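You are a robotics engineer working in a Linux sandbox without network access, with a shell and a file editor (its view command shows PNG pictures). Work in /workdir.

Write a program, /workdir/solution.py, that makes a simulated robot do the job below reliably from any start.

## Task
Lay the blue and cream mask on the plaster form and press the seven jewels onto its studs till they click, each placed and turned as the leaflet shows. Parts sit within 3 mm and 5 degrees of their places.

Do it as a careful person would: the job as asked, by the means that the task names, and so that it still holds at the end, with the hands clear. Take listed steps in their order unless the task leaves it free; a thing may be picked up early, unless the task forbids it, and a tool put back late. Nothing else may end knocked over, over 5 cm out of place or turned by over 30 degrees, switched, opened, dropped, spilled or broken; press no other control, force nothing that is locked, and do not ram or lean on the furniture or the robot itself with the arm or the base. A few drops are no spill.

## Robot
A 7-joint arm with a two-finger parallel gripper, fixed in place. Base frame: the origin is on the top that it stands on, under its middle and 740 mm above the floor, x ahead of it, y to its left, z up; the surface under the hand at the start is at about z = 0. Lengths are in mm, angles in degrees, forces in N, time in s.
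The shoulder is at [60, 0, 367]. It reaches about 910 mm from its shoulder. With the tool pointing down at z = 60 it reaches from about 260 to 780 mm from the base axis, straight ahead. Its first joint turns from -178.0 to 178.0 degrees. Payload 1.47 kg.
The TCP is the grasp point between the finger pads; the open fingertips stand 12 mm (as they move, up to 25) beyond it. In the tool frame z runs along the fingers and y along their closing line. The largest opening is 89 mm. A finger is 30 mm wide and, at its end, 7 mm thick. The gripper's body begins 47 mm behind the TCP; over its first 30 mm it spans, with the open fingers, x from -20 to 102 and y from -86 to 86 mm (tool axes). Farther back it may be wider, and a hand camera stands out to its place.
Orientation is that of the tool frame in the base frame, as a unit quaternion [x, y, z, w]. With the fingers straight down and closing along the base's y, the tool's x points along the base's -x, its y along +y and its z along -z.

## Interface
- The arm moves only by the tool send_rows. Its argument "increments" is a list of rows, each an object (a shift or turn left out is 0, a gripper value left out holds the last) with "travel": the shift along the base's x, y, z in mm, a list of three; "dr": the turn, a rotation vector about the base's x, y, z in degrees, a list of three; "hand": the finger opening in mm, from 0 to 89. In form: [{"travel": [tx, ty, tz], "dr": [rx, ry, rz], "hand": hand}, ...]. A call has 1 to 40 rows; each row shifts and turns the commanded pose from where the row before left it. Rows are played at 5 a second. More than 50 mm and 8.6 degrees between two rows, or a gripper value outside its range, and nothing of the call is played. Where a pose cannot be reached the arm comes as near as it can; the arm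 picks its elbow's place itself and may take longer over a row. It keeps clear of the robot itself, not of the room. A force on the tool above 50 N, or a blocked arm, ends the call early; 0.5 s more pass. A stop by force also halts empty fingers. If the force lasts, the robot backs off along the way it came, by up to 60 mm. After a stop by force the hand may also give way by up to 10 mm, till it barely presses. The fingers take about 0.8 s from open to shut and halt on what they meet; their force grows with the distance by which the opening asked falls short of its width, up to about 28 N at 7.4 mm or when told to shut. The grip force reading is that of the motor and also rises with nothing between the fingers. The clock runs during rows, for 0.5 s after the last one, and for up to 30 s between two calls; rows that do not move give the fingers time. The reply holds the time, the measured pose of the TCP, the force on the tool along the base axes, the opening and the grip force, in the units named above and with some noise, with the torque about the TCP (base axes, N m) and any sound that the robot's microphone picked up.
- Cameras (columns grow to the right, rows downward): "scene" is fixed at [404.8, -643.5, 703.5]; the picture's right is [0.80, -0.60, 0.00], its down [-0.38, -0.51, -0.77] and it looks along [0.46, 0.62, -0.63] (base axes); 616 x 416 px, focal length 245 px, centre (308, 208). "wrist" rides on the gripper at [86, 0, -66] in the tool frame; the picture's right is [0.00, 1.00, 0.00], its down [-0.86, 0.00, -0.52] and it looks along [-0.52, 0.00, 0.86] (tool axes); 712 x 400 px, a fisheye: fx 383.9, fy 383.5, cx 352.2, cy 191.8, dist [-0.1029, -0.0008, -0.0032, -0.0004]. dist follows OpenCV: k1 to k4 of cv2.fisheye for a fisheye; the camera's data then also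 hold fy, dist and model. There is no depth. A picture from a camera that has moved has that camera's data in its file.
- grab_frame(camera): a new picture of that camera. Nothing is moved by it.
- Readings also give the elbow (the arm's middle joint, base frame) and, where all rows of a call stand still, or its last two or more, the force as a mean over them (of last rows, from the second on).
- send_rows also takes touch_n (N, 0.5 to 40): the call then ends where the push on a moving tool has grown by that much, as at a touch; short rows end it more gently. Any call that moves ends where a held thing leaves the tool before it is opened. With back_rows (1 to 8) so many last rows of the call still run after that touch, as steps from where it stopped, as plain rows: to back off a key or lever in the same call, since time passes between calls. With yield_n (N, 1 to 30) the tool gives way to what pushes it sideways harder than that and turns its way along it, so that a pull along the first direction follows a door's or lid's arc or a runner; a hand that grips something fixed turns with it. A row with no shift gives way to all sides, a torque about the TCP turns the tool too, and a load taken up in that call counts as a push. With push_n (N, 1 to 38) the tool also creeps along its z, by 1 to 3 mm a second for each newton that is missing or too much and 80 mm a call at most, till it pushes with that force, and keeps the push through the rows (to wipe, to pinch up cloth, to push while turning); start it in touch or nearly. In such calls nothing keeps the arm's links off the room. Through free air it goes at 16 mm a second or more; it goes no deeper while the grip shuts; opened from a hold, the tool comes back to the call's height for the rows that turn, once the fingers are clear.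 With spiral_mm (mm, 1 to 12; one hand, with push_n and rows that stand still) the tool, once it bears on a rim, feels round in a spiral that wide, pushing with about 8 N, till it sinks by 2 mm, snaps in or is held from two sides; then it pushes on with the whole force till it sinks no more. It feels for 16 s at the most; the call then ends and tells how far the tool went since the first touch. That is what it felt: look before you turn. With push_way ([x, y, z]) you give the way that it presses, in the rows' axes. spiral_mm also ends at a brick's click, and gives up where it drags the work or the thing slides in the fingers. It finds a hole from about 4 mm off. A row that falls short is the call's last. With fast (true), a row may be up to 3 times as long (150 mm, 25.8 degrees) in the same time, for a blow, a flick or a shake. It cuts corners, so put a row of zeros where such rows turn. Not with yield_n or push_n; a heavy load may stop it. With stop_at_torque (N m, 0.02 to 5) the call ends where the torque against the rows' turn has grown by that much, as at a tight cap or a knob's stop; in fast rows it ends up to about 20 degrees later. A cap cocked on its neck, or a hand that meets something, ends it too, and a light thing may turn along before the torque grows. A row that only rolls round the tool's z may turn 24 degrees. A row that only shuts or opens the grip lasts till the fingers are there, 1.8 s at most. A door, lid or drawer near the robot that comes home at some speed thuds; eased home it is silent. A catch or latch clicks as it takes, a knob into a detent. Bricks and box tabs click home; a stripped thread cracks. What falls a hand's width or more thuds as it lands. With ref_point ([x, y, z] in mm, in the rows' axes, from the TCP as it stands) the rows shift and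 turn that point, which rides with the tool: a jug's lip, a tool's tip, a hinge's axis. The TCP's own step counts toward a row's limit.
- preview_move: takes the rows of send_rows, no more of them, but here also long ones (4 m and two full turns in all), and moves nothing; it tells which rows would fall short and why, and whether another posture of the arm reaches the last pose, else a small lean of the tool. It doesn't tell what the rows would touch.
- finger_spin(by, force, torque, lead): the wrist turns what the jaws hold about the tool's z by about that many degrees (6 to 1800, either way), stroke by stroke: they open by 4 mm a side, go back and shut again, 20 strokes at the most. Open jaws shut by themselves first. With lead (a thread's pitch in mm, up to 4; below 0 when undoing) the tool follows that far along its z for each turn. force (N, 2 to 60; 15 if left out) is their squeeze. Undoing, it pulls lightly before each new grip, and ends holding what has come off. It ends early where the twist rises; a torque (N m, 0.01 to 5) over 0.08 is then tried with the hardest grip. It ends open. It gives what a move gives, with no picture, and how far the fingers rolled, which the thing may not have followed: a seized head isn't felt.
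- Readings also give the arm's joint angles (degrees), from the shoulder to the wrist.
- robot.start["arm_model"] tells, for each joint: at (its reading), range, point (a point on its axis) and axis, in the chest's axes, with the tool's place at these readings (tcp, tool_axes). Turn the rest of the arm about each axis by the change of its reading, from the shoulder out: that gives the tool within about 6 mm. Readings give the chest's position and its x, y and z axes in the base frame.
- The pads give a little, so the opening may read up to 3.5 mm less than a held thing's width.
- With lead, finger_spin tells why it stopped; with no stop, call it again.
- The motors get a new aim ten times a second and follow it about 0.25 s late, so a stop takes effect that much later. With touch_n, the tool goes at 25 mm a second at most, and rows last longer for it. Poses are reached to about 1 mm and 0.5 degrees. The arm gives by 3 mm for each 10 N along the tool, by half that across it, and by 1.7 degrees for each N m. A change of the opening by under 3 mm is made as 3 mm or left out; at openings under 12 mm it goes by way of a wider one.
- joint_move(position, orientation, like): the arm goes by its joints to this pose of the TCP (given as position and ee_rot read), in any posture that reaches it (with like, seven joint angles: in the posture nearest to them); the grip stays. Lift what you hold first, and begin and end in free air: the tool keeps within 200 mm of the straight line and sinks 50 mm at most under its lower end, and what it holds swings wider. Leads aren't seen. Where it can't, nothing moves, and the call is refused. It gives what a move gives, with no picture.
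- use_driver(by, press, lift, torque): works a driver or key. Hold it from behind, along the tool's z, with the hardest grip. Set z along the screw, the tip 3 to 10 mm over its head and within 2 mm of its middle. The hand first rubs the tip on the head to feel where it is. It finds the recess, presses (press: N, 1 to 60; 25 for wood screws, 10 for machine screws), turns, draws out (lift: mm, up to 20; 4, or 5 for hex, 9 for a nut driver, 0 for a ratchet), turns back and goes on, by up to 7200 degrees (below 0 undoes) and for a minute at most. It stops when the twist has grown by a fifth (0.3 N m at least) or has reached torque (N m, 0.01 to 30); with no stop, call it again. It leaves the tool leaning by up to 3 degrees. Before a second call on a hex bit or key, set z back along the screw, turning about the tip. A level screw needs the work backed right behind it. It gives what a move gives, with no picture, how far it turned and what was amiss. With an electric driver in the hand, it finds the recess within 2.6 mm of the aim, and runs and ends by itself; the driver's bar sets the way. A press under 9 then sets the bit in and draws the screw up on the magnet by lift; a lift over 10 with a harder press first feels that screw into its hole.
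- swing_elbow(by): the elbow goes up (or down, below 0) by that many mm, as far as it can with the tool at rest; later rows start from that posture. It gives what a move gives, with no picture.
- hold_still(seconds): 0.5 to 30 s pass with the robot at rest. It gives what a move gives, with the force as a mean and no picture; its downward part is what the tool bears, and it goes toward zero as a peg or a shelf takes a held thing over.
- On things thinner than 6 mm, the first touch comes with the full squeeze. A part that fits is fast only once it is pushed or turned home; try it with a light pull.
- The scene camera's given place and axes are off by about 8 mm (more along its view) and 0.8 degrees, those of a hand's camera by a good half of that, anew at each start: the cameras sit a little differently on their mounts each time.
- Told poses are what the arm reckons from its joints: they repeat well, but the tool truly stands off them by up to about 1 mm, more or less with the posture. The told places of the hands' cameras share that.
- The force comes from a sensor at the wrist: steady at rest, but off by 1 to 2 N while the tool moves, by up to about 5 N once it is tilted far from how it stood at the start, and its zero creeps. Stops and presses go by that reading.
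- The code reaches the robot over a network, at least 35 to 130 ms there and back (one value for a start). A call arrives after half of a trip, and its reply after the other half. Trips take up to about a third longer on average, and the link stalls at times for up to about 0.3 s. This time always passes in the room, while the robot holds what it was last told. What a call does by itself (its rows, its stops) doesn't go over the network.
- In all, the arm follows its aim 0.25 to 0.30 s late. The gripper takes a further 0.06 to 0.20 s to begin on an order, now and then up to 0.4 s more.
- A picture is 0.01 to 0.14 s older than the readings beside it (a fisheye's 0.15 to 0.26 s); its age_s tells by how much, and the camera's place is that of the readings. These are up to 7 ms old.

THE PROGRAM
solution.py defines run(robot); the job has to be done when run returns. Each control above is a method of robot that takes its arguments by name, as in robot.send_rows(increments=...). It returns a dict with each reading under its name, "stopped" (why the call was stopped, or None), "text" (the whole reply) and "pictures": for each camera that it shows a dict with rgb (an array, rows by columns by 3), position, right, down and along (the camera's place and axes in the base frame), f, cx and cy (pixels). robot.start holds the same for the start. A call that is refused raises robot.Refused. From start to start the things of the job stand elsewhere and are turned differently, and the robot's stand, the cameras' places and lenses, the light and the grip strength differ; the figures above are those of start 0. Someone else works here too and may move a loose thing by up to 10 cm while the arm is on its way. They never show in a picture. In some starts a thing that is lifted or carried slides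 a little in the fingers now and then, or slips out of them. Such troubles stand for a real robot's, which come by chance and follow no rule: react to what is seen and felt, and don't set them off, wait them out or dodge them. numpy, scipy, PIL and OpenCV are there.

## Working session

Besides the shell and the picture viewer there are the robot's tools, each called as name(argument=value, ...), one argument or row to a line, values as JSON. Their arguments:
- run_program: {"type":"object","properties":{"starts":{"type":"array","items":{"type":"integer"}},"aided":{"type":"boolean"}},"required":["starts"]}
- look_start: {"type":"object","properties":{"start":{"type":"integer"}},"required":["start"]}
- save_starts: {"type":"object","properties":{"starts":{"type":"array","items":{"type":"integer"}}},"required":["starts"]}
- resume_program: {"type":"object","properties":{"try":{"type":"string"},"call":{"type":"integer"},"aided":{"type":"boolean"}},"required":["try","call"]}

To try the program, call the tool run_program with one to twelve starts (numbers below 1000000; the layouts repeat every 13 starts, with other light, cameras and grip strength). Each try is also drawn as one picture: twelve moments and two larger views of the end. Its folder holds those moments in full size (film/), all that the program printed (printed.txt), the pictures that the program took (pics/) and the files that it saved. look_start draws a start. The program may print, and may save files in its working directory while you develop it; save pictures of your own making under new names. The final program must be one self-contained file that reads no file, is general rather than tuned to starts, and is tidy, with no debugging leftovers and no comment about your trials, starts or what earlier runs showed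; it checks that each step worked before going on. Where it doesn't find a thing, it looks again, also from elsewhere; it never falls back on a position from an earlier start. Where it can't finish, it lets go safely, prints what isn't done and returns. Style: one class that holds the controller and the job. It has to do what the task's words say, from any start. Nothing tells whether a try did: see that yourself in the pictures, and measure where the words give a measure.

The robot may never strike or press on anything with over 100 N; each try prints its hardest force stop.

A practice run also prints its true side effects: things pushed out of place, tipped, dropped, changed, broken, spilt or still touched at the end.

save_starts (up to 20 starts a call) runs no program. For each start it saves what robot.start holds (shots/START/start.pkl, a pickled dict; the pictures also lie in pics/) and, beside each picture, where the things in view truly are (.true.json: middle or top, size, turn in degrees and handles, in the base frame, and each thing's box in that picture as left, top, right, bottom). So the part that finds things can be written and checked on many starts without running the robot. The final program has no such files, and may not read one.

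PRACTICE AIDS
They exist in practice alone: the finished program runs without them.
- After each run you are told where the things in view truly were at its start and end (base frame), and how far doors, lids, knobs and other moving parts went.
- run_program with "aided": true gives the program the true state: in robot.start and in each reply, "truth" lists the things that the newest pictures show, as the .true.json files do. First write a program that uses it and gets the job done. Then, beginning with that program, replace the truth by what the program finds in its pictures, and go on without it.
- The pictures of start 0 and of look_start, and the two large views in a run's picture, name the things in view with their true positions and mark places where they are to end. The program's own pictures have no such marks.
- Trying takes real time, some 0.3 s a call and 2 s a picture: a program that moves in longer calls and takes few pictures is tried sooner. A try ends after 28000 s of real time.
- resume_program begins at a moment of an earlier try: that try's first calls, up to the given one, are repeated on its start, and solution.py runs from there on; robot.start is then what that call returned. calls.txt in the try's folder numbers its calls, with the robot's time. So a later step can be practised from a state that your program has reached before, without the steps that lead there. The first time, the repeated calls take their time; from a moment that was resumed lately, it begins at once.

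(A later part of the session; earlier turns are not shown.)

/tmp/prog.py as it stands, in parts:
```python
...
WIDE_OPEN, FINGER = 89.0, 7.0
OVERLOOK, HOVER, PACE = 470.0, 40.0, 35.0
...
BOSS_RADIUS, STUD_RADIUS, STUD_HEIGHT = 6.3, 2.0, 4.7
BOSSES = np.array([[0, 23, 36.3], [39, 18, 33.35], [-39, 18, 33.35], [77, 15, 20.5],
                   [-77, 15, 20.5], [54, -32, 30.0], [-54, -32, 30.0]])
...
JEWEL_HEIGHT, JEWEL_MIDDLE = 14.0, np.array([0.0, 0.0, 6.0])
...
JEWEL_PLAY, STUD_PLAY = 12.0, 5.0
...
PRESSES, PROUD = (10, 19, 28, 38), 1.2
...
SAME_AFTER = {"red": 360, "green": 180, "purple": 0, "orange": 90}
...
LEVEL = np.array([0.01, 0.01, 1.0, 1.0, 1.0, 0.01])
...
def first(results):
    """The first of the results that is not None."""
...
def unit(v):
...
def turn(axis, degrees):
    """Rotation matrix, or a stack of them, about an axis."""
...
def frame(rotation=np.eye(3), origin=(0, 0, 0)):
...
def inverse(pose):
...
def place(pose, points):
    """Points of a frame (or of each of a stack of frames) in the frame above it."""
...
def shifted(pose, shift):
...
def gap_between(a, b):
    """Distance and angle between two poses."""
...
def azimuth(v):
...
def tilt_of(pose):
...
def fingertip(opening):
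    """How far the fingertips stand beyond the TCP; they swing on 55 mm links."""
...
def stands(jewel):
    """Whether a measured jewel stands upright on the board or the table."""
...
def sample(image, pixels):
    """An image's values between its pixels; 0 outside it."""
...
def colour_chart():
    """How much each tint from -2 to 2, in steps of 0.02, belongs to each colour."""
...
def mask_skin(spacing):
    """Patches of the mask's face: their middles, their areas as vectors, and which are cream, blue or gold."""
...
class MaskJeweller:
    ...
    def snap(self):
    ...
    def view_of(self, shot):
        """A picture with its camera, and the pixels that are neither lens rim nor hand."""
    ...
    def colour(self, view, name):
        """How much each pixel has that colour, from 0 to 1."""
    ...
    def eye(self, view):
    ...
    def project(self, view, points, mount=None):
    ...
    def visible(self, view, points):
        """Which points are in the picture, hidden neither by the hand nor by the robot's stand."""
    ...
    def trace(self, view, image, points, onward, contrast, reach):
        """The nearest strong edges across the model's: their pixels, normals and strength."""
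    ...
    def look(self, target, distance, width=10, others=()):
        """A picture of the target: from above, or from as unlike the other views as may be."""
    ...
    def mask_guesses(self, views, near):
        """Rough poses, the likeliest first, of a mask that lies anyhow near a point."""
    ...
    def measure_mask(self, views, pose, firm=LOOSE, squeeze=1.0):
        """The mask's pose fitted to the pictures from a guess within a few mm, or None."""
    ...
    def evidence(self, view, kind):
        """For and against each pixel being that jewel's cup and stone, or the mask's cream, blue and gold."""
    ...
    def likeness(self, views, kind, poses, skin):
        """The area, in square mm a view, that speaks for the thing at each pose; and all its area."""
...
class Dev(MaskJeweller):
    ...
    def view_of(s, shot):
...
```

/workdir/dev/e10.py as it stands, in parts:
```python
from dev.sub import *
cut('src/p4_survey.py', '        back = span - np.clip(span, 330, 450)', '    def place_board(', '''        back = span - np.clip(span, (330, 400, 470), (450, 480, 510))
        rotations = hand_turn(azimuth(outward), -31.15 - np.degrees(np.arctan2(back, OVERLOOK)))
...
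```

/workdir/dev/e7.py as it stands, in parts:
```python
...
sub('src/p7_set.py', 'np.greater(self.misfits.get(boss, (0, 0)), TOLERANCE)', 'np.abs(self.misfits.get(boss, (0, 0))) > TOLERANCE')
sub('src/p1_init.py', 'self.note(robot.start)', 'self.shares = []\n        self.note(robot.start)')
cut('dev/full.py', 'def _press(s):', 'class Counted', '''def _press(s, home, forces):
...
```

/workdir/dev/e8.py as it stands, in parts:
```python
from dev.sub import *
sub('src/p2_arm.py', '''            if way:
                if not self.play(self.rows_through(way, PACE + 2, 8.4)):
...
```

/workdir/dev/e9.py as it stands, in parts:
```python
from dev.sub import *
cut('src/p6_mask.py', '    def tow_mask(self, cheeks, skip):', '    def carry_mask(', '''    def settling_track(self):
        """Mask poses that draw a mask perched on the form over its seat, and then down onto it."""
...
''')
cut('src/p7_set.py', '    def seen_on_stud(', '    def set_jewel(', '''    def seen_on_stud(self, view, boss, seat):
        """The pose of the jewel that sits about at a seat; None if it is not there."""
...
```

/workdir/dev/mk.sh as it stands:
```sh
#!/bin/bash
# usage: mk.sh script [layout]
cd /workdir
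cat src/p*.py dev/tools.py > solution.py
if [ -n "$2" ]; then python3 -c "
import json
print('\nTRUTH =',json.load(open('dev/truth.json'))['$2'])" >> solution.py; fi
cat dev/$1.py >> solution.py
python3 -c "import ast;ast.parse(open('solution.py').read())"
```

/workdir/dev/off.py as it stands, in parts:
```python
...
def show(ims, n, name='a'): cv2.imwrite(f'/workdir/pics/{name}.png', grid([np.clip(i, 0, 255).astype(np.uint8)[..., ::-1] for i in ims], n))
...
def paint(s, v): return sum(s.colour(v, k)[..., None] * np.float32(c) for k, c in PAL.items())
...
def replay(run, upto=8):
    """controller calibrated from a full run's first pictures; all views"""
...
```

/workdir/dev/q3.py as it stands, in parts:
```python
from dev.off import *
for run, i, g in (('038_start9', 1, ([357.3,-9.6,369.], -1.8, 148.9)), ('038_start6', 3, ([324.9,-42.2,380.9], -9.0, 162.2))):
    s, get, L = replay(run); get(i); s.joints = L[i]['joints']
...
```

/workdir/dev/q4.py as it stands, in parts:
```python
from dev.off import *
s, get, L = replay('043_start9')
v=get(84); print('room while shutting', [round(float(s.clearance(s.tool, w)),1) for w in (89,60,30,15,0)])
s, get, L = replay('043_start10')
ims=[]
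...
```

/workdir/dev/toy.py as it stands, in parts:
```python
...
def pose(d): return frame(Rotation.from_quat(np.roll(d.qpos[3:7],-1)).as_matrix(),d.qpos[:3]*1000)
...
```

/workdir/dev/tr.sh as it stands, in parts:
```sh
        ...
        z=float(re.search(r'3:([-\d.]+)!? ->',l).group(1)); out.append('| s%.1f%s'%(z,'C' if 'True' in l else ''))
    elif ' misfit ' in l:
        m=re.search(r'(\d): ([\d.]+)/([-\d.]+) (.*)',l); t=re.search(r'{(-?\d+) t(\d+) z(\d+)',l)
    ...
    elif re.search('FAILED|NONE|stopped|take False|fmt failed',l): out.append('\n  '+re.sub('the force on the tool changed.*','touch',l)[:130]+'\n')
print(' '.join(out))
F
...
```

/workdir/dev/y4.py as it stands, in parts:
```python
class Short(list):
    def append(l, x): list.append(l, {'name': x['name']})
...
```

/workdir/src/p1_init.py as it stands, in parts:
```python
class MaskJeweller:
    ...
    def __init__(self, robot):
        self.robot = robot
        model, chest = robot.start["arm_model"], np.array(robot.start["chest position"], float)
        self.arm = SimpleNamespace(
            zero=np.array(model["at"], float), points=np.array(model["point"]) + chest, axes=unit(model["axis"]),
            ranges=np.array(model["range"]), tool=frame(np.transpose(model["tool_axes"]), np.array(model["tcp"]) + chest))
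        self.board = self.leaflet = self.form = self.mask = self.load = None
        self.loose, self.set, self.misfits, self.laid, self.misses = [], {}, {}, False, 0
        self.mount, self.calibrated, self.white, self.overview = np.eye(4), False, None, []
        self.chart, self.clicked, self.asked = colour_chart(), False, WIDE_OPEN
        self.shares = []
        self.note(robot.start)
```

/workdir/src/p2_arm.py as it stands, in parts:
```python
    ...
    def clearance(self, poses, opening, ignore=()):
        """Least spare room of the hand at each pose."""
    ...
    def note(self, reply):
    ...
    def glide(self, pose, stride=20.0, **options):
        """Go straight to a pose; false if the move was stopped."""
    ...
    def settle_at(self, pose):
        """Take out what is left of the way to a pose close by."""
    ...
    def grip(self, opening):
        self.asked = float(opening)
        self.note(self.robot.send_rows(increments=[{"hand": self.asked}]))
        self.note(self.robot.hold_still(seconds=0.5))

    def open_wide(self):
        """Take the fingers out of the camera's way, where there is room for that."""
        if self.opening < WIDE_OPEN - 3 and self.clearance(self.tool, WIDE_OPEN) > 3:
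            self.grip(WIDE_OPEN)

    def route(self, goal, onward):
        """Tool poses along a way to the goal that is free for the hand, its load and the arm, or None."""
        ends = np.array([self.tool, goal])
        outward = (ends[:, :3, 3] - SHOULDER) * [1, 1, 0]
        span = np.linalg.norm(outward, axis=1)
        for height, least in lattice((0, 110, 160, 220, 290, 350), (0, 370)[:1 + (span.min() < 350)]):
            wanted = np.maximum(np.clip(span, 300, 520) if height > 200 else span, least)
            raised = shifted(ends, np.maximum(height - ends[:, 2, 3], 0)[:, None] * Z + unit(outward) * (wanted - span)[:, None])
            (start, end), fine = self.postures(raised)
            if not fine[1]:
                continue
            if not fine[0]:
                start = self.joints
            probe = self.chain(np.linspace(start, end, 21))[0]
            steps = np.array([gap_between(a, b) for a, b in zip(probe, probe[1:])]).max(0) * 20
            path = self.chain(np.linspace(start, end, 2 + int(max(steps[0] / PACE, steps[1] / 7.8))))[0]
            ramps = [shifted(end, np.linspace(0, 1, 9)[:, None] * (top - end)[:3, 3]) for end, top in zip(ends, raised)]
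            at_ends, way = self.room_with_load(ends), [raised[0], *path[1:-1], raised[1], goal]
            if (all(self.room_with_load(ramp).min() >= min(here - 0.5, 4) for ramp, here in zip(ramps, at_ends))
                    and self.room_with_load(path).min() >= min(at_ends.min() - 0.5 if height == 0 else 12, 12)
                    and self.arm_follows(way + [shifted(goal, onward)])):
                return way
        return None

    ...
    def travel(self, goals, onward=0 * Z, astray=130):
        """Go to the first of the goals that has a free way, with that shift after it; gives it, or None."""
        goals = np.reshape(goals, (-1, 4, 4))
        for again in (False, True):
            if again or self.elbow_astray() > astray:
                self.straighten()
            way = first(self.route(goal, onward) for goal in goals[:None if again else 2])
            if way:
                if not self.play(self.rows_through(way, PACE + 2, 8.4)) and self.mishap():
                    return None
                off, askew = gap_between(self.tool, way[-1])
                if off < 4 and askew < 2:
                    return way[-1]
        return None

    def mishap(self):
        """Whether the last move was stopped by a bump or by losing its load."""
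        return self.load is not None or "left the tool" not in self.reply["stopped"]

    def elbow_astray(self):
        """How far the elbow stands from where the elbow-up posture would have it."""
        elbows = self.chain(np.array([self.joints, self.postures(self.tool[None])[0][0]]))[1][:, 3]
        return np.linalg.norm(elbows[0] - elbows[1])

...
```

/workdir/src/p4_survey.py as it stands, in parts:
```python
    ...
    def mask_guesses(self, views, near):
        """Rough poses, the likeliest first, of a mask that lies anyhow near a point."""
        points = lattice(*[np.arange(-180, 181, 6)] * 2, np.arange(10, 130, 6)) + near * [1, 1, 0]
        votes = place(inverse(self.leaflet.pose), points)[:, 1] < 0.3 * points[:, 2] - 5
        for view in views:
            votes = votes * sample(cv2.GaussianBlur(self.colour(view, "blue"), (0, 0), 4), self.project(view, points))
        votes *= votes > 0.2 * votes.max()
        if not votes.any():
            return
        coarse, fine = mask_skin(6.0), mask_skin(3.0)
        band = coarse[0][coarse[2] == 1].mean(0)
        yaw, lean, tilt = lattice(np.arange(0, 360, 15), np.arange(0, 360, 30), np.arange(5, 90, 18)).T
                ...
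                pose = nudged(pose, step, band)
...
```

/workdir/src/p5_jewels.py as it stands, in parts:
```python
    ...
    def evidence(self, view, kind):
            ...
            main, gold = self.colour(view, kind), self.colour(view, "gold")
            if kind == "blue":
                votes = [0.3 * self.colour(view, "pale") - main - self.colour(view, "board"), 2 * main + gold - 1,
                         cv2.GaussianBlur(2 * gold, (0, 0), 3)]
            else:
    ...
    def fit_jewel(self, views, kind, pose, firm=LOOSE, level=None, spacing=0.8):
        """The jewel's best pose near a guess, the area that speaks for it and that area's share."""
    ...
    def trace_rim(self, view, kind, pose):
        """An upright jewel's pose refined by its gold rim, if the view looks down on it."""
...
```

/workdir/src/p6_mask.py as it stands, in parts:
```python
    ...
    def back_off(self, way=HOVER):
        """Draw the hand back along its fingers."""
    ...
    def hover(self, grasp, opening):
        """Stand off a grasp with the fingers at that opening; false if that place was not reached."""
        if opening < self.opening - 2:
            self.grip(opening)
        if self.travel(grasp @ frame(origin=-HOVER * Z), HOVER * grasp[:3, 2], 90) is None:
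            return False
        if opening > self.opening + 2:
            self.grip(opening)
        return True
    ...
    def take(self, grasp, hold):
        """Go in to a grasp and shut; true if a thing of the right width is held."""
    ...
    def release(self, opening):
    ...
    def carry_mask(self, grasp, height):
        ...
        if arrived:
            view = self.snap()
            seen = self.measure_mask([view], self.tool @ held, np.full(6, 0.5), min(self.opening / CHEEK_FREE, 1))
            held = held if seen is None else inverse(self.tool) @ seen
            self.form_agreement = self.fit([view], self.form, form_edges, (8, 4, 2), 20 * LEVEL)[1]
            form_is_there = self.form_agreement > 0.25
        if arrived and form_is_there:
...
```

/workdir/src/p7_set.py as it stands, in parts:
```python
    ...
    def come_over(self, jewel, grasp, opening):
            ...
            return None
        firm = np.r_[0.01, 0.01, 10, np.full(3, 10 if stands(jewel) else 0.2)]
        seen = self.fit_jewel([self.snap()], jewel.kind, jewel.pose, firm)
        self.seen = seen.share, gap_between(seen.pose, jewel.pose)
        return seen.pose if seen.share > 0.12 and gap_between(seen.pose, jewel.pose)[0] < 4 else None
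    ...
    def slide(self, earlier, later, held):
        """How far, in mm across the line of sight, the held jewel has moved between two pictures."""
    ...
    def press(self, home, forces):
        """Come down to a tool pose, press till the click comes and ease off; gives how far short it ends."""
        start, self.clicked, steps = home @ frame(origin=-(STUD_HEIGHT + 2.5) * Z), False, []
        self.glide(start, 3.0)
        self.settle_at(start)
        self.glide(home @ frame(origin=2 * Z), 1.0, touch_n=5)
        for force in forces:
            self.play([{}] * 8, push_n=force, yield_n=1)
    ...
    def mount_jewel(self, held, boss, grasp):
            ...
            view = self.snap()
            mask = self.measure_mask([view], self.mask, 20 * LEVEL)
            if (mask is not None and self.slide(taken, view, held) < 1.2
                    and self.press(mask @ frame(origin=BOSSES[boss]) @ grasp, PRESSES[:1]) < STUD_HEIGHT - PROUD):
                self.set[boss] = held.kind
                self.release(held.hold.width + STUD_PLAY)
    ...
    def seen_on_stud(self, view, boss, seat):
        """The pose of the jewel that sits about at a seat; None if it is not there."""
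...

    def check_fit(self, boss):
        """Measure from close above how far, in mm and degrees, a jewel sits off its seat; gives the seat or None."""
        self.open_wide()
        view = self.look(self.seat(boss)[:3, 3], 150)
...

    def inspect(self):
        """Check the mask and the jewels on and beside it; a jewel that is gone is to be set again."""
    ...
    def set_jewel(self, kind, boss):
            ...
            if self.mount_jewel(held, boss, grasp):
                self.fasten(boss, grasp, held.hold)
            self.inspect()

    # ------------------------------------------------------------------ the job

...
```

View /workdir/pics/a.png

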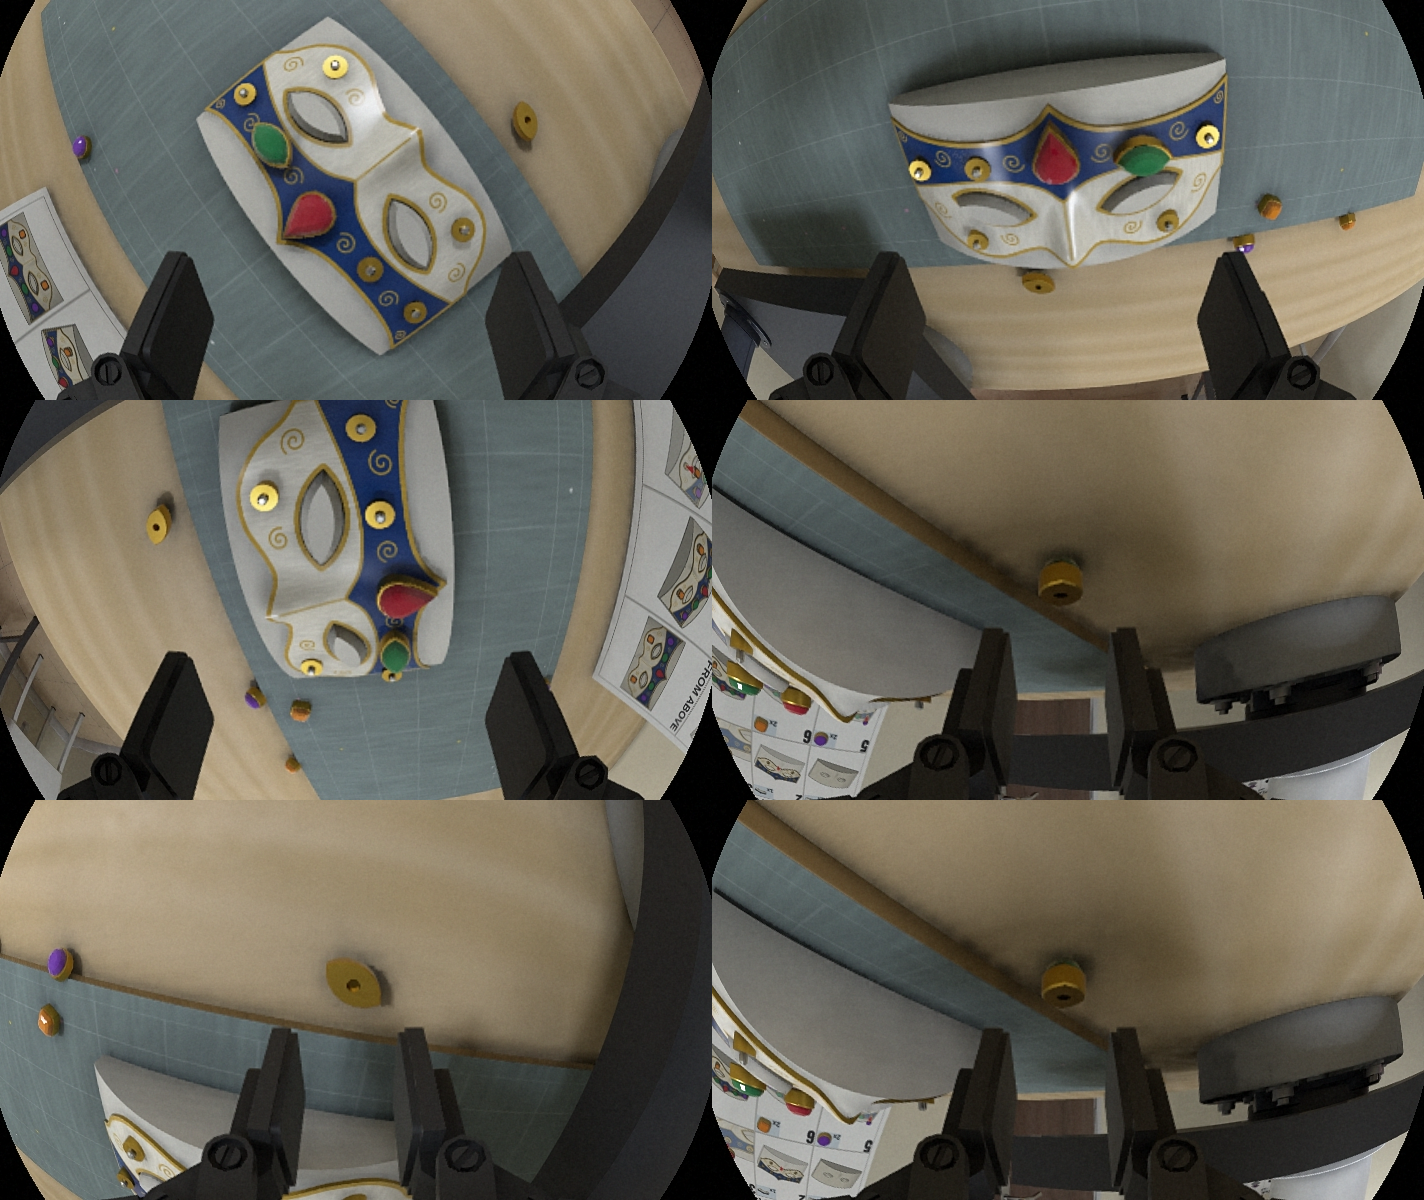

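```bash
cd /workdir; cat > dev/e11.py <<'E'
from dev.sub import *
sub('src/p2_arm.py', ' and self.mishap():', ':')
cut('src/p2_arm.py', '    def mishap(self):', '    def elbow_astray', '')
cut('src/p2_arm.py', '    def open_wide(self):', '    def route(', '''    def spread(self, opening):
        """Set the empty fingers to an opening, rising first till they have room for that."""
        if abs(opening - self.opening) < 2:
            return
        poses = shifted(self.tool, np.outer(np.arange(0, 101, 10), Z))
        room = np.min([self.clearance(poses, width) for width in np.linspace(self.opening, opening, 9)], 0)
        rise = np.argmax(np.minimum(room, 8))
        if room[rise] > 2 and (rise == 0 or self.glide(poses[rise], 10.0)):
            self.grip(opening)

''')
for f in ('p4_survey', 'p7_set'):
    t = open(f'src/{f}.py').read().replace('self.open_wide()', 'self.spread(WIDE_OPEN)'); open(f'src/{f}.py', 'w').write(t)
sub('src/p6_mask.py', '''        if opening < self.opening - 2:
            self.grip(opening)
        if self.travel(grasp @ frame(origin=-HOVER * Z), HOVER * grasp[:3, 2], 90) is None:
            return False
        if opening > self.opening + 2:
''', '''        self.spread(min(opening, self.opening))
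        if self.travel(grasp @ frame(origin=-HOVER * Z), HOVER * grasp[:3, 2], 90) is None:
            return False
        if abs(opening - self.opening) > 2:
''')
sub('src/p2_arm.py', '''        self.asked = float(opening)
        self.note(self.robot.send_rows(increments=[{"hand": self.asked}]))
''', '''        self.note(self.robot.send_rows(increments=[{"hand": float(opening)}]))
''')
sub('src/p1_init.py', 'self.chart, self.clicked, self.asked = colour_chart(), False, WIDE_OPEN', 'self.chart, self.clicked = colour_chart(), False')
sub('src/p7_set.py', '''        firm = np.r_[0.01, 0.01, 10, np.full(3, 10 if stands(jewel) else 0.2)]
        seen = self.fit_jewel([self.snap()], jewel.kind, jewel.pose, firm)
''', '''        view = self.snap()
        steep = unit(self.eye(view) - jewel.pose[:3, 3])[2] > 0.6
        firm = np.r_[(0.01, 0.01, 10) if steep else np.full(3, 0.25), np.full(3, 10 if stands(jewel) else 0.2)]
        seen = self.fit_jewel([view], jewel.kind, jewel.pose, firm)
''')
sub('src/p7_set.py', '''        self.glide(start, 3.0)
        self.settle_at(start)
        self.glide(home @ frame(origin=2 * Z), 1.0, touch_n=5)
''', '''        if not self.glide(start, 3.0, touch_n=7):
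            return np.inf
        self.settle_at(start)
        self.glide(home @ frame(origin=2 * Z), 1.0, touch_n=5)
''')
sub('src/p7_set.py', 'press till the click comes and ease off; gives how far short it ends.', 'press till the click comes and ease off; gives how far short it ends.')
cut('src/p7_set.py', '    def check_fit(self, boss):', '    def inspect(self):', '''    def seat_in(self, view, boss):
        """A jewel's seat as a picture shows it, or None if the mask is not about where it was."""
        mask = None if view is None else self.measure_mask([view], self.mask, 20 * LEVEL)
        return None if mask is None or gap_between(mask, self.mask)[0] > 8 else mask @ frame(origin=BOSSES[boss])

    def check_fit(self, boss):
        """Measure from close above how far, in mm and degrees, a jewel is off; gives where it should be, or None."""
        self.spread(WIDE_OPEN)
        view, kind = self.look(self.seat(boss)[:3, 3], 150), self.set[boss]
        seat = self.seat_in(view, boss)
        if seat is None:
            return None
        seat = seat @ frame(origin=(0 if self.clicked else PROUD) * Z)
        seen = self.seen_on_stud(view, boss, seat)
        if seen is None:
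            return None
        off = inverse(seat) @ self.trace_rim(view, kind, seen)
        self.misfits[boss] = np.linalg.norm(off[:3, 3]), azimuth(off[:3, 0]) * bool(SAME_AFTER[kind])
        return seat

    def true_up(self, boss, grasp, hold):
        """Turn a jewel that is still loose on its stud till it lies as in the leaflet; false if it is not seen."""
        hold = hold._replace(wide=hold.width + STUD_PLAY)
        for turns_left in (3, 2, 1, 0):
            seat = self.check_fit(boss)
            if seat is None or self.clicked or abs(self.misfits[boss][1]) < 2 or not turns_left:
                return seat is not None
            seen = seat @ frame(turn(Z, self.misfits[boss][1]))
            if self.hover(seen @ grasp, hold.wide) and self.take(seen @ grasp, hold):
                self.glide(seat @ inverse(seen) @ self.tool)
                self.release(hold.wide)

    def click_home(self, boss, grasp):
        """Press on a jewel's stone with the shut fingers."""
        on_stone = frame(grasp[:3, :3], (JEWEL_HEIGHT + fingertip(0)) * Z)
        seat = self.seat_in(self.snap(), boss) if self.hover(self.seat(boss) @ on_stone, 0.0) else None
        if seat is not None:
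            self.press(seat @ on_stone, PRESSES)
            self.back_off()

    def fasten(self, boss, grasp, hold):
        """Make a jewel fast on its stud; one that will not click counts as a stray."""
        for tries_left in (2, 1, 0):
            if self.true_up(boss, grasp, hold) and not self.clicked:
                self.click_home(boss, grasp)
            if not self.clicked and not tries_left:
                del self.set[boss]
            self.inspect()
            if self.clicked or boss not in self.set:
                return

''')
sub('src/p7_set.py', '''                self.fasten(boss, grasp, held.hold)
            self.inspect()
''', '''                self.fasten(boss, grasp, held.hold)
            else:
                self.inspect()
''')
sub('src/p7_set.py', '''            mask = self.measure_mask([view], self.mask, 20 * LEVEL)
            if (mask is not None and self.slide(taken, view, held) < 1.2
                    and self.press(mask @ frame(origin=BOSSES[boss]) @ grasp, PRESSES[:1]) < STUD_HEIGHT - PROUD):
''', '''            seat = self.seat_in(view, boss)
            if (seat is not None and self.slide(taken, view, held) < 1.2
                    and self.press(seat @ grasp, PRESSES[:1]) < STUD_HEIGHT - PROUD):
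''')
sub('src/p5_jewels.py', '''            if kind == "blue":
''', '''            if kind == "blue":
                main = main + sum(self.colour(view, name) for name in set(self.set.values()) - {"orange"})
''')
E
dev/py dev/e11.py; cat > dev/q5.py <<'E'
from dev.off import *
import time
s, get, L = replay('043_start10')
for i in (59,63,67,71,75,79,83):
    v=get(i); j=[o for o in s.loose if o.kind=='green'][0]
    out=''
    for f in (0.15,0.25,0.4):
        firm=np.r_[np.full(3,f),np.full(3,0.2)]
        seen=s.fit_jewel([v],j.kind,j.pose,firm); out+=' %s %.2f'%(place(seen.pose,JEWEL_MIDDLE)-place(j.pose,JEWEL_MIDDLE),seen.share)
    print(i, unit(s.eye(v)-j.pose[:3,3])[2].round(2), out)
s, get, L = replay('043_start9')
for ids in ((85,86,87),(91,92,93)):
    V=[get(i) for i in ids]
    for g in s.mask_guesses(V, s.mask[:3,3]):
        m=s.measure_mask(V,g); print(ids, g[:3,3], azimuth(g[:3,0]).round(), tilt_of(g).round(), round(s.agreement,2))
E
dev/py dev/q5.py
```

```text
59 0.33  [ 0.44 -0.26 -1.34] 0.67 [ 0.4  -0.23 -1.24] 0.67 [ 0.35 -0.19 -1.05] 0.67
63 0.33  [ 0.35 -0.37 -1.22] 0.69 [ 0.33 -0.33 -1.14] 0.69 [ 0.31 -0.28 -1.02] 0.69
67 0.34  [ 0.37 -0.52 -1.48] 0.70 [ 0.33 -0.47 -1.38] 0.69 [ 0.29 -0.4  -1.2 ] 0.69
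71 0.32  [ 0.44 -0.38 -1.51] 0.65 [ 0.41 -0.32 -1.41] 0.65 [ 0.36 -0.23 -1.2 ] 0.64
75 0.31  [ 0.44 -0.42 -1.48] 0.67 [ 0.42 -0.4  -1.39] 0.67 [ 0.35 -0.32 -1.21] 0.66
79 0.3  [ 0.57 -0.39 -2.16] 0.67 [ 0.57 -0.38 -2.06] 0.67 [ 0.47 -0.32 -1.73] 0.65
83 0.32  [ 0.16 -0.64 -1.24] 0.68 [ 0.18 -0.6  -1.11] 0.68 [ 0.12 -0.41 -0.83] 0.67
(85, 86, 87) [611.95 248.42  17.87] 143.0 19.0 0.17
(85, 86, 87) [607.99 253.25  18.28] 143.0 23.0 0.14
(85, 86, 87) [602.24 247.04  14.1 ] 146.0 27.0 0.12
(91, 92, 93) [623.73 240.79  24.41] 144.0 2.0 0.82
(91, 92, 93) [619.01 236.65  30.17] 139.0 10.0 0.82
(91, 92, 93) [615.74 236.69  23.28] -39.0 52.0 0.13
```

```bash
cd /workdir; cat > dev/q5.py <<'E'
from dev.off import *
s, get, L = replay('043_start9')
V=[get(i) for i in (85,86,87)]
T=frame(turn(Z,144),[623.2,240.4,23.2])
G=list(s.mask_guesses(V, s.mask[:3,3]))
print(s.likeness(V,'blue',np.array([T]+G),mask_skin(3.0))[0], s.measure_mask(V,T) is not None, s.agreement)
show([paint(s,v) for v in V]+[ (s.evidence(V[0],'blue')+1)*127],2)
E
dev/py dev/q5.py
```

```text
[3292.92 1568.82 1463.58 1183.63] True 0.8634453781512605
```

```bash
cd /workdir; cat > dev/e12.py <<'E'
from dev.sub import *
sub('src/p4_survey.py', '''            votes = votes * sample(cv2.GaussianBlur(self.colour(view, "blue"), (0, 0), 4), self.project(view, points))
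''', '''            band = cv2.GaussianBlur(np.maximum(self.evidence(view, "blue")[..., 1], 0), (0, 0), 4)
            votes = votes * sample(band, self.project(view, points))
''')
E
dev/py dev/e12.py; cat > dev/q5.py <<'E'
from dev.off import *
s, get, L = replay('043_start9')
T=frame(turn(Z,144),[623.2,240.4,23.2])
for ids in ((85,86,87),(91,92,93),(102,103,104),(132,133,134)):
    V=[get(i) for i in ids]
    G=list(s.mask_guesses(V, s.mask[:3,3]))
    print(s.likeness(V,'blue',np.array([T]+G),mask_skin(3.0))[0], [s.measure_mask(V,g) is not None for g in G], G[0][:3,3], tilt_of(G[0]))
E
dev/py dev/q5.py; grep -l mask_guesses dev/*.py
```

```text
[3155.86 3179.87 3212.41 1460.48] [True, True, False] [623.18 240.53  23.35] 1.4658124167677857
[2979.31 2929.46 2937.33 1157.84] [True, True, False] [623.71 240.35  23.89] 0.84155420436717
[3364.05 3385.99 1790.74  972.11] [True, False, False] [622.98 240.66  23.52] 0.9119151395390032
[2609.17 3799.22 3695.7  3583.24] [True, True, True] [627.4  242.27  22.13] 1.84332406898155
dev/q5.py
dev/z2.py
dev/z4.py
```

```bash
cd /workdir; cat dev/z4.py | head -30; timeout 550 dev/py dev/z4.py 2>&1 | tail -20 | cut -c1-200
```

```text
from dev.off import *
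import time
s,get,L=replay('030_start2')
for ids in ((36,37,38),(42,43,44),(53,54,55),(66,67,68),(32,33,34)):
    V=[get(i) for i in ids]; T=[t for t in V[-1].truth if 'mask' in t['name']]
    t0=time.time(); G=list(s.mask_guesses(V,s.mask[:3,3])); t1=time.time()
    print(ids,[(t['centre'],t['yaw'],t['tilt']) for t in T],round(t1-t0,1))
    for g in G:
        m=s.measure_mask(V,g); print('   ',place(g,[0,0,22]),round(azimuth(g[:3,0])),round(tilt_of(g)),round(s.agreement,2), None if m is None else (place(m,[0,0,22]),round(azimuth(m[:3,0])),round(tilt_of(m))))
    if ids[0]==42: show([dots(s,v,place(m if m is not None else G[0],mask_corners()),1) for v in V],2)
(36, 37, 38) [([387.0, 221.0, 46.0], -123.0, 21)] 1.7
    [387.43 220.33  43.33] -124 22 0.89 (array([386.7 , 220.14,  45.09]), -123, 21)
    [405.8  187.    50.02] 59 5 0.18 None
    [391.3  161.3   44.82] 61 31 0.09 None
(42, 43, 44) [([387.0, 221.0, 46.0], -123.0, 21)] 1.5
    [385.93 219.66  43.12] -123 21 0.83 (array([386.44, 220.14,  45.12]), -123, 21)
    [385.86 219.87  43.29] -123 20 0.83 (array([386.44, 220.14,  45.12]), -123, 21)
    [414.39 199.44  52.69] 57 15 0.21 None
(53, 54, 55) [([387.0, 221.0, 46.0], -123.0, 21)] 1.6
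    [386.18 220.24  42.67] -123 20 0.83 (array([386.52, 220.14,  45.3 ]), -123, 21)
    [412.43 197.31  50.3 ] 59 10 0.18 None
    [376.55 203.12  41.7 ] -118 27 0.15 None
(66, 67, 68) [([387.0, 221.0, 46.0], -123.0, 21)] 1.7
    [384.75 218.71  42.24] -123 20 0.76 (array([386.4 , 220.13,  45.03]), -123, 21)
    [414.62 199.67  52.6 ] 57 16 0.24 None
    [395.44 163.68  56.29] 68 29 0.09 None
(32, 33, 34) [([120.0, 260.0, 32.0], 8.0, 0)] 1.2
    [119.18 259.48  29.94] 7 1 0.73 (array([119.84, 259.24,  31.01]), 8, 0)
    [119.84 259.56  30.52] 7 1 0.73 (array([119.83, 259.24,  31.01]), 8, 0)
    [136.15 283.7   15.12] -62 92 0.09 None
```

```bash
cd /workdir
sed -i "s/    elif ' misfit ' in l:/    elif ' misfit ' in l and 'NONE' not in l:/" dev/tr.sh; cat >> dev/tr.sh <<'E'
E
python3 - <<'E'
t=open('/workdir/dev/tr.sh').read()
t=t.replace("print(' '.join(out))","print(' '.join(out)); print('  END', [l for l in open(sys.argv[1]+'/trace.txt') if ' inspect ' in l or 'find_form' in l][-1].split('inspect')[-1].strip()[:130])")
open('/workdir/dev/tr.sh','w').write(t)
E
dev/mk.sh full; cp -r src src_044; echo ok
```

```text
ok
```

run_program(
  starts=[1,3,8,22],
  aided=true,
)

```text
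start 1: the program ran to its end; ended at 1181 s after 752 calls; force stops 0; side effects: none; picture: runs/044_start1/film.png
truly, at the start (base frame, mm): plaster face form middle [425.0, 155.0, 36.0], turned -79.0 degrees; blue and cream mask middle [145.0, 315.0, 32.0], turned -174.0 degrees; red teardrop jewel middle [710.0, 171.0, 16.0], turned 150.0 degrees; green pointed jewel middle [635.0, 229.0, 16.0], turned -34.0 degrees; green pointed jewel middle [722.0, 403.0, 16.0], turned -168.0 degrees; purple round jewel middle [653.0, 406.0, 16.0], turned 177.0 degrees; purple round jewel middle [426.0, 292.0, 16.0], turned -39.0 degrees; orange square jewel middle [712.0, 251.0, 16.0], turned -78.0 degrees; orange square jewel middle [517.0, 268.0, 16.0], turned 127.0 degrees; jewel leaflet middle [333.0, 569.0, 133.0], turned -1.0 degrees; jewel project board middle [380.0, 289.0, 5.0], turned 2.0 degrees
truly, at the end (base frame, mm): plaster face form middle [425.0, 155.0, 36.0], turned -79.0 degrees; blue and cream mask middle [427.0, 155.0, 46.0], turned -80.0 degrees; red teardrop jewel middle [453.0, 158.0, 67.0], turned -79.0 degrees; green pointed jewel middle [452.0, 118.0, 61.0], turned 100.0 degrees; green pointed jewel middle [438.0, 195.0, 68.0], turned -80.0 degrees; purple round jewel middle [456.0, 81.0, 44.0], turned -114.0 degrees; purple round jewel middle [428.0, 232.0, 58.0], turned 17.0 degrees; orange square jewel middle [386.0, 200.0, 65.0], turned -81.0 degrees; orange square jewel middle [406.0, 95.0, 55.0], turned 100.0 degrees; jewel project board middle [380.0, 289.0, 5.0], turned 2.0 degrees; jewel leaflet middle [333.0, 569.0, 133.0], turned -1.0 degrees
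Done: the mask is on the form with all seven jewels.

start 3: the program ran to its end; ended at 924 s after 574 calls; force stops 0; side effects: none; picture: runs/044_start3/film.png
truly, at the start (base frame, mm): plaster face form middle [596.0, -157.0, 37.0], turned -85.0 degrees; blue and cream mask middle [820.0, -333.0, 32.0], turned -23.0 degrees; red teardrop jewel middle [287.0, -305.0, 16.0], turned 122.0 degrees; green pointed jewel middle [497.0, -242.0, 16.0], turned 6.0 degrees; green pointed jewel middle [359.0, -243.0, 16.0], turned 61.0 degrees; purple round jewel middle [467.0, -172.0, 16.0], turned -20.0 degrees; purple round jewel middle [370.0, -381.0, 16.0], turned -9.0 degrees; orange square jewel middle [208.0, -303.0, 16.0], turned -112.0 degrees; orange square jewel middle [260.0, -381.0, 16.0], turned -56.0 degrees; jewel project board middle [576.0, -284.0, 5.0], turned -177.0 degrees
truly, at the end (base frame, mm): plaster face form middle [596.0, -158.0, 37.0], turned -85.0 degrees; blue and cream mask middle [598.0, -157.0, 47.0], turned -85.0 degrees; red teardrop jewel middle [624.0, -155.0, 68.0], turned -86.0 degrees; green pointed jewel middle [613.0, -117.0, 65.0], turned -84.0 degrees; green pointed jewel middle [619.0, -195.0, 65.0], turned 93.0 degrees; purple round jewel middle [607.0, -79.0, 51.0], turned -87.0 degrees; purple round jewel middle [619.0, -233.0, 52.0], turned -40.0 degrees; orange square jewel middle [570.0, -214.0, 61.0], turned -85.0 degrees; orange square jewel middle [562.0, -106.0, 60.0], turned 7.0 degrees; jewel project board middle [576.0, -284.0, 5.0], turned -177.0 degrees; jewel leaflet middle [538.0, -566.0, 133.0], turned -178.0 degrees
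Done: the mask is on the form with all seven jewels.

start 8: the program ran to its end; ended at 1377 s after 864 calls; force stops 0; side effects: none; picture: runs/044_start8/film.png
truly, at the start (base frame, mm): plaster face form middle [429.0, -44.0, 37.0], turned 121.0 degrees; blue and cream mask middle [267.0, 103.0, 32.0], turned -37.0 degrees; red teardrop jewel middle [713.0, -304.0, 16.0], turned -141.0 degrees; green pointed jewel middle [593.0, -401.0, 8.0], turned 109.0 degrees; green pointed jewel middle [759.0, -125.0, 8.0], turned -64.0 degrees; purple round jewel middle [402.0, -187.0, 11.0], turned 8.0 degrees; purple round jewel middle [565.0, -141.0, 16.0], turned 22.0 degrees; orange square jewel middle [635.0, -231.0, 16.0], turned -97.0 degrees; orange square jewel middle [518.0, -329.0, 8.0], turned 18.0 degrees
truly, at the end (base frame, mm): plaster face form middle [428.0, -43.0, 37.0], turned 121.0 degrees; blue and cream mask middle [427.0, -44.0, 46.0], turned 121.0 degrees; red teardrop jewel middle [404.0, -58.0, 67.0], turned 119.0 degrees; green pointed jewel middle [391.0, -20.0, 64.0], turned 121.0 degrees; green pointed jewel middle [431.0, -87.0, 64.0], turned 120.0 degrees; purple round jewel middle [453.0, -118.0, 51.0], turned 93.0 degrees; purple round jewel middle [374.0, 14.0, 51.0], turned -21.0 degrees; orange square jewel middle [482.0, -74.0, 61.0], turned -59.0 degrees; orange square jewel middle [426.0, 18.0, 61.0], turned 120.0 degrees; jewel project board middle [460.0, -51.0, 5.0], turned -43.0 degrees; jewel leaflet middle [705.0, 96.0, 133.0], turned -43.0 degrees
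Done: the mask is on the form with all seven jewels.

start 22: the program ran to its end; ended at 988 s after 599 calls; force stops 0; side effects: none; picture: runs/044_start22/film.png
truly, at the start (base frame, mm): plaster face form middle [610.0, 261.0, 37.0], turned 143.0 degrees; blue and cream mask middle [765.0, 386.0, 32.0], turned -129.0 degrees; red teardrop jewel middle [425.0, 194.0, 16.0], turned 160.0 degrees; green pointed jewel middle [441.0, -98.0, 16.0], turned 62.0 degrees; green pointed jewel middle [400.0, 129.0, 16.0], turned -160.0 degrees; purple round jewel middle [332.0, 58.0, 16.0], turned -38.0 degrees; purple round jewel middle [584.0, 41.0, 16.0], turned 151.0 degrees; orange square jewel middle [428.0, -55.0, 16.0], turned -14.0 degrees; orange square jewel middle [313.0, -71.0, 16.0], turned -40.0 degrees
truly, at the end (base frame, mm): plaster face form middle [610.0, 262.0, 37.0], turned 142.0 degrees; blue and cream mask middle [609.0, 260.0, 46.0], turned 142.0 degrees; red teardrop jewel middle [592.0, 240.0, 67.0], turned 141.0 degrees; green pointed jewel middle [567.0, 270.0, 65.0], turned -38.0 degrees; green pointed jewel middle [628.0, 222.0, 64.0], turned 141.0 degrees; purple round jewel middle [539.0, 296.0, 52.0], turned -92.0 degrees; purple round jewel middle [660.0, 201.0, 51.0], turned 111.0 degrees; orange square jewel middle [671.0, 252.0, 61.0], turned 51.0 degrees; orange square jewel middle [586.0, 319.0, 61.0], turned 52.0 degrees; jewel project board middle [606.0, 197.0, 5.0], turned -135.0 degrees; jewel leaflet middle [726.0, -42.0, 133.0], turned -137.0 degrees
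Done: the mask is on the form with all seven jewels.
```

```bash
cd /workdir; dev/tr.sh 044
```

```text
== runs/044_start1
carry | s-1.2 m0.7/1 C28 | s-1.0 m0.8/0 C38 put0 | s1.6 m2.4/2 m3.3/3 m-0.7/-1 C28 | s-1.0 m0.0/0 C19 
  [452|77] take_jewel FAILED (np.float64(-0.9850514071415686), (np.float64(0.0), np.float64(0.0)))
 search | s5.0 m0.0/0 C28 slide1.6 put0 | s-1.1 m-0.3/-1 C28 | s2.7 m8.1/9 m-2.4/-2 m-1.1/-2 C28
  END {1 t5 z59} {0 t5 z53} {0 t5 z60} {0 t5 z36} {0 t5 z50} {0 t5 z47} {-1 t5 z57} least share 0.52
== runs/044_start22
carry | s-1.7 m-0.5/-1 C28 | s-1.8 m0.5/0 C28 | s-2.3 m-1.0/-1 C19 | s-2.0 m0.0/0 C28 | s-2.2 m0.0/0 C19 slide1.3 put0 | s-1.7 m0.1/1 C10 | s-1.9 m-0.6/0 C28
  END {-1 t0 z60} {0 t0 z58} {-1 t0 z58} {0 t0 z45} {0 t0 z45} {0 t0 z54} {-1 t0 z54} least share 0.57
== runs/044_start3
carry | s-2.1 m-0.3/0 C19 | s-2.8 m-1.8/-1 C19 | s0.1 m1.5/2 C28 | s-2.4 m-0.0/0 C19 | s5.1 m-0.0/0 C28 | s-1.9 m2.7/2 m0.2/0 C19 | s2.1 m0.9/1 C28
  END {-1 t0 z61} {-2 t0 z58} {1 t0 z58} {0 t0 z45} {0 t0 z45} {0 t0 z54} {2 t0 z54} least share 0.54
== runs/044_start8

  [106|32] play stopped: stopped in row 7: touch
 carry | s-2.1 m-1.3/-1 C19 put33 slide1.7 put1 | s-3.1 m-0.3/0 C19 put89 put74 put74 put74 put0 | s-2.4 m-1.1/-1 C28 | s-2.7 m0.0/0 C28 
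  [615|109] play stopped: stopped in row 7: touch
 put0 | s-2.3 m0.0/0 C19 put74 | s-2.1 m-1.0/0 C28 search | s-1.7 m0.6/0 C28
  END {-2 t0 z60} {0 t0 z58} {-1 t0 z58} {0 t0 z45} {0 t0 z45} {-1 t0 z54} {0 t0 z54} least share 0.34
```

```bash
cd /workdir; cat > dev/q6.py <<'E'
from dev.off import *
runs=['037_start0','044_start1','037_start2','044_start3','038_start4','037_start5','038_start6','038_start7','044_start8','044_start22','043_start10','043_start11','043_start12']
ims=[]
for k,run in enumerate(runs):
    s,get,L=replay(run); get(len(L)-1)
    P=s.leaflet.pose@frame(turn(X,63))
    u,v=np.meshgrid(np.arange(-215,215,0.9),np.arange(150,0,-0.9))
    pts=place(P,np.dstack([u,v,0*u]))
    best=np.zeros(u.shape); im=np.zeros(u.shape+(3,))
    for i in range(2,len(L)):
        l=L[i]
        if l['opening']<80: continue
        s.tool,s.opening=l['tool'],l['opening']; vw=s.view_of(l['pic'])
        sight=s.eye(vw)-pts; d=np.linalg.norm(sight,axis=-1)
        w=s.visible(vw,pts)*np.maximum(sight@P[:3,2],0)/d**3
        w=w*(w.mean()**0.5)
        take=w>best; im[take]=sample(vw.rgb,s.project(vw,pts))[take]; best=np.maximum(best,w)
    ims.append(im*200/np.percentile(im,80))
show(ims,3)
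E
dev/py dev/q6.py
```

```text
(no output)
```

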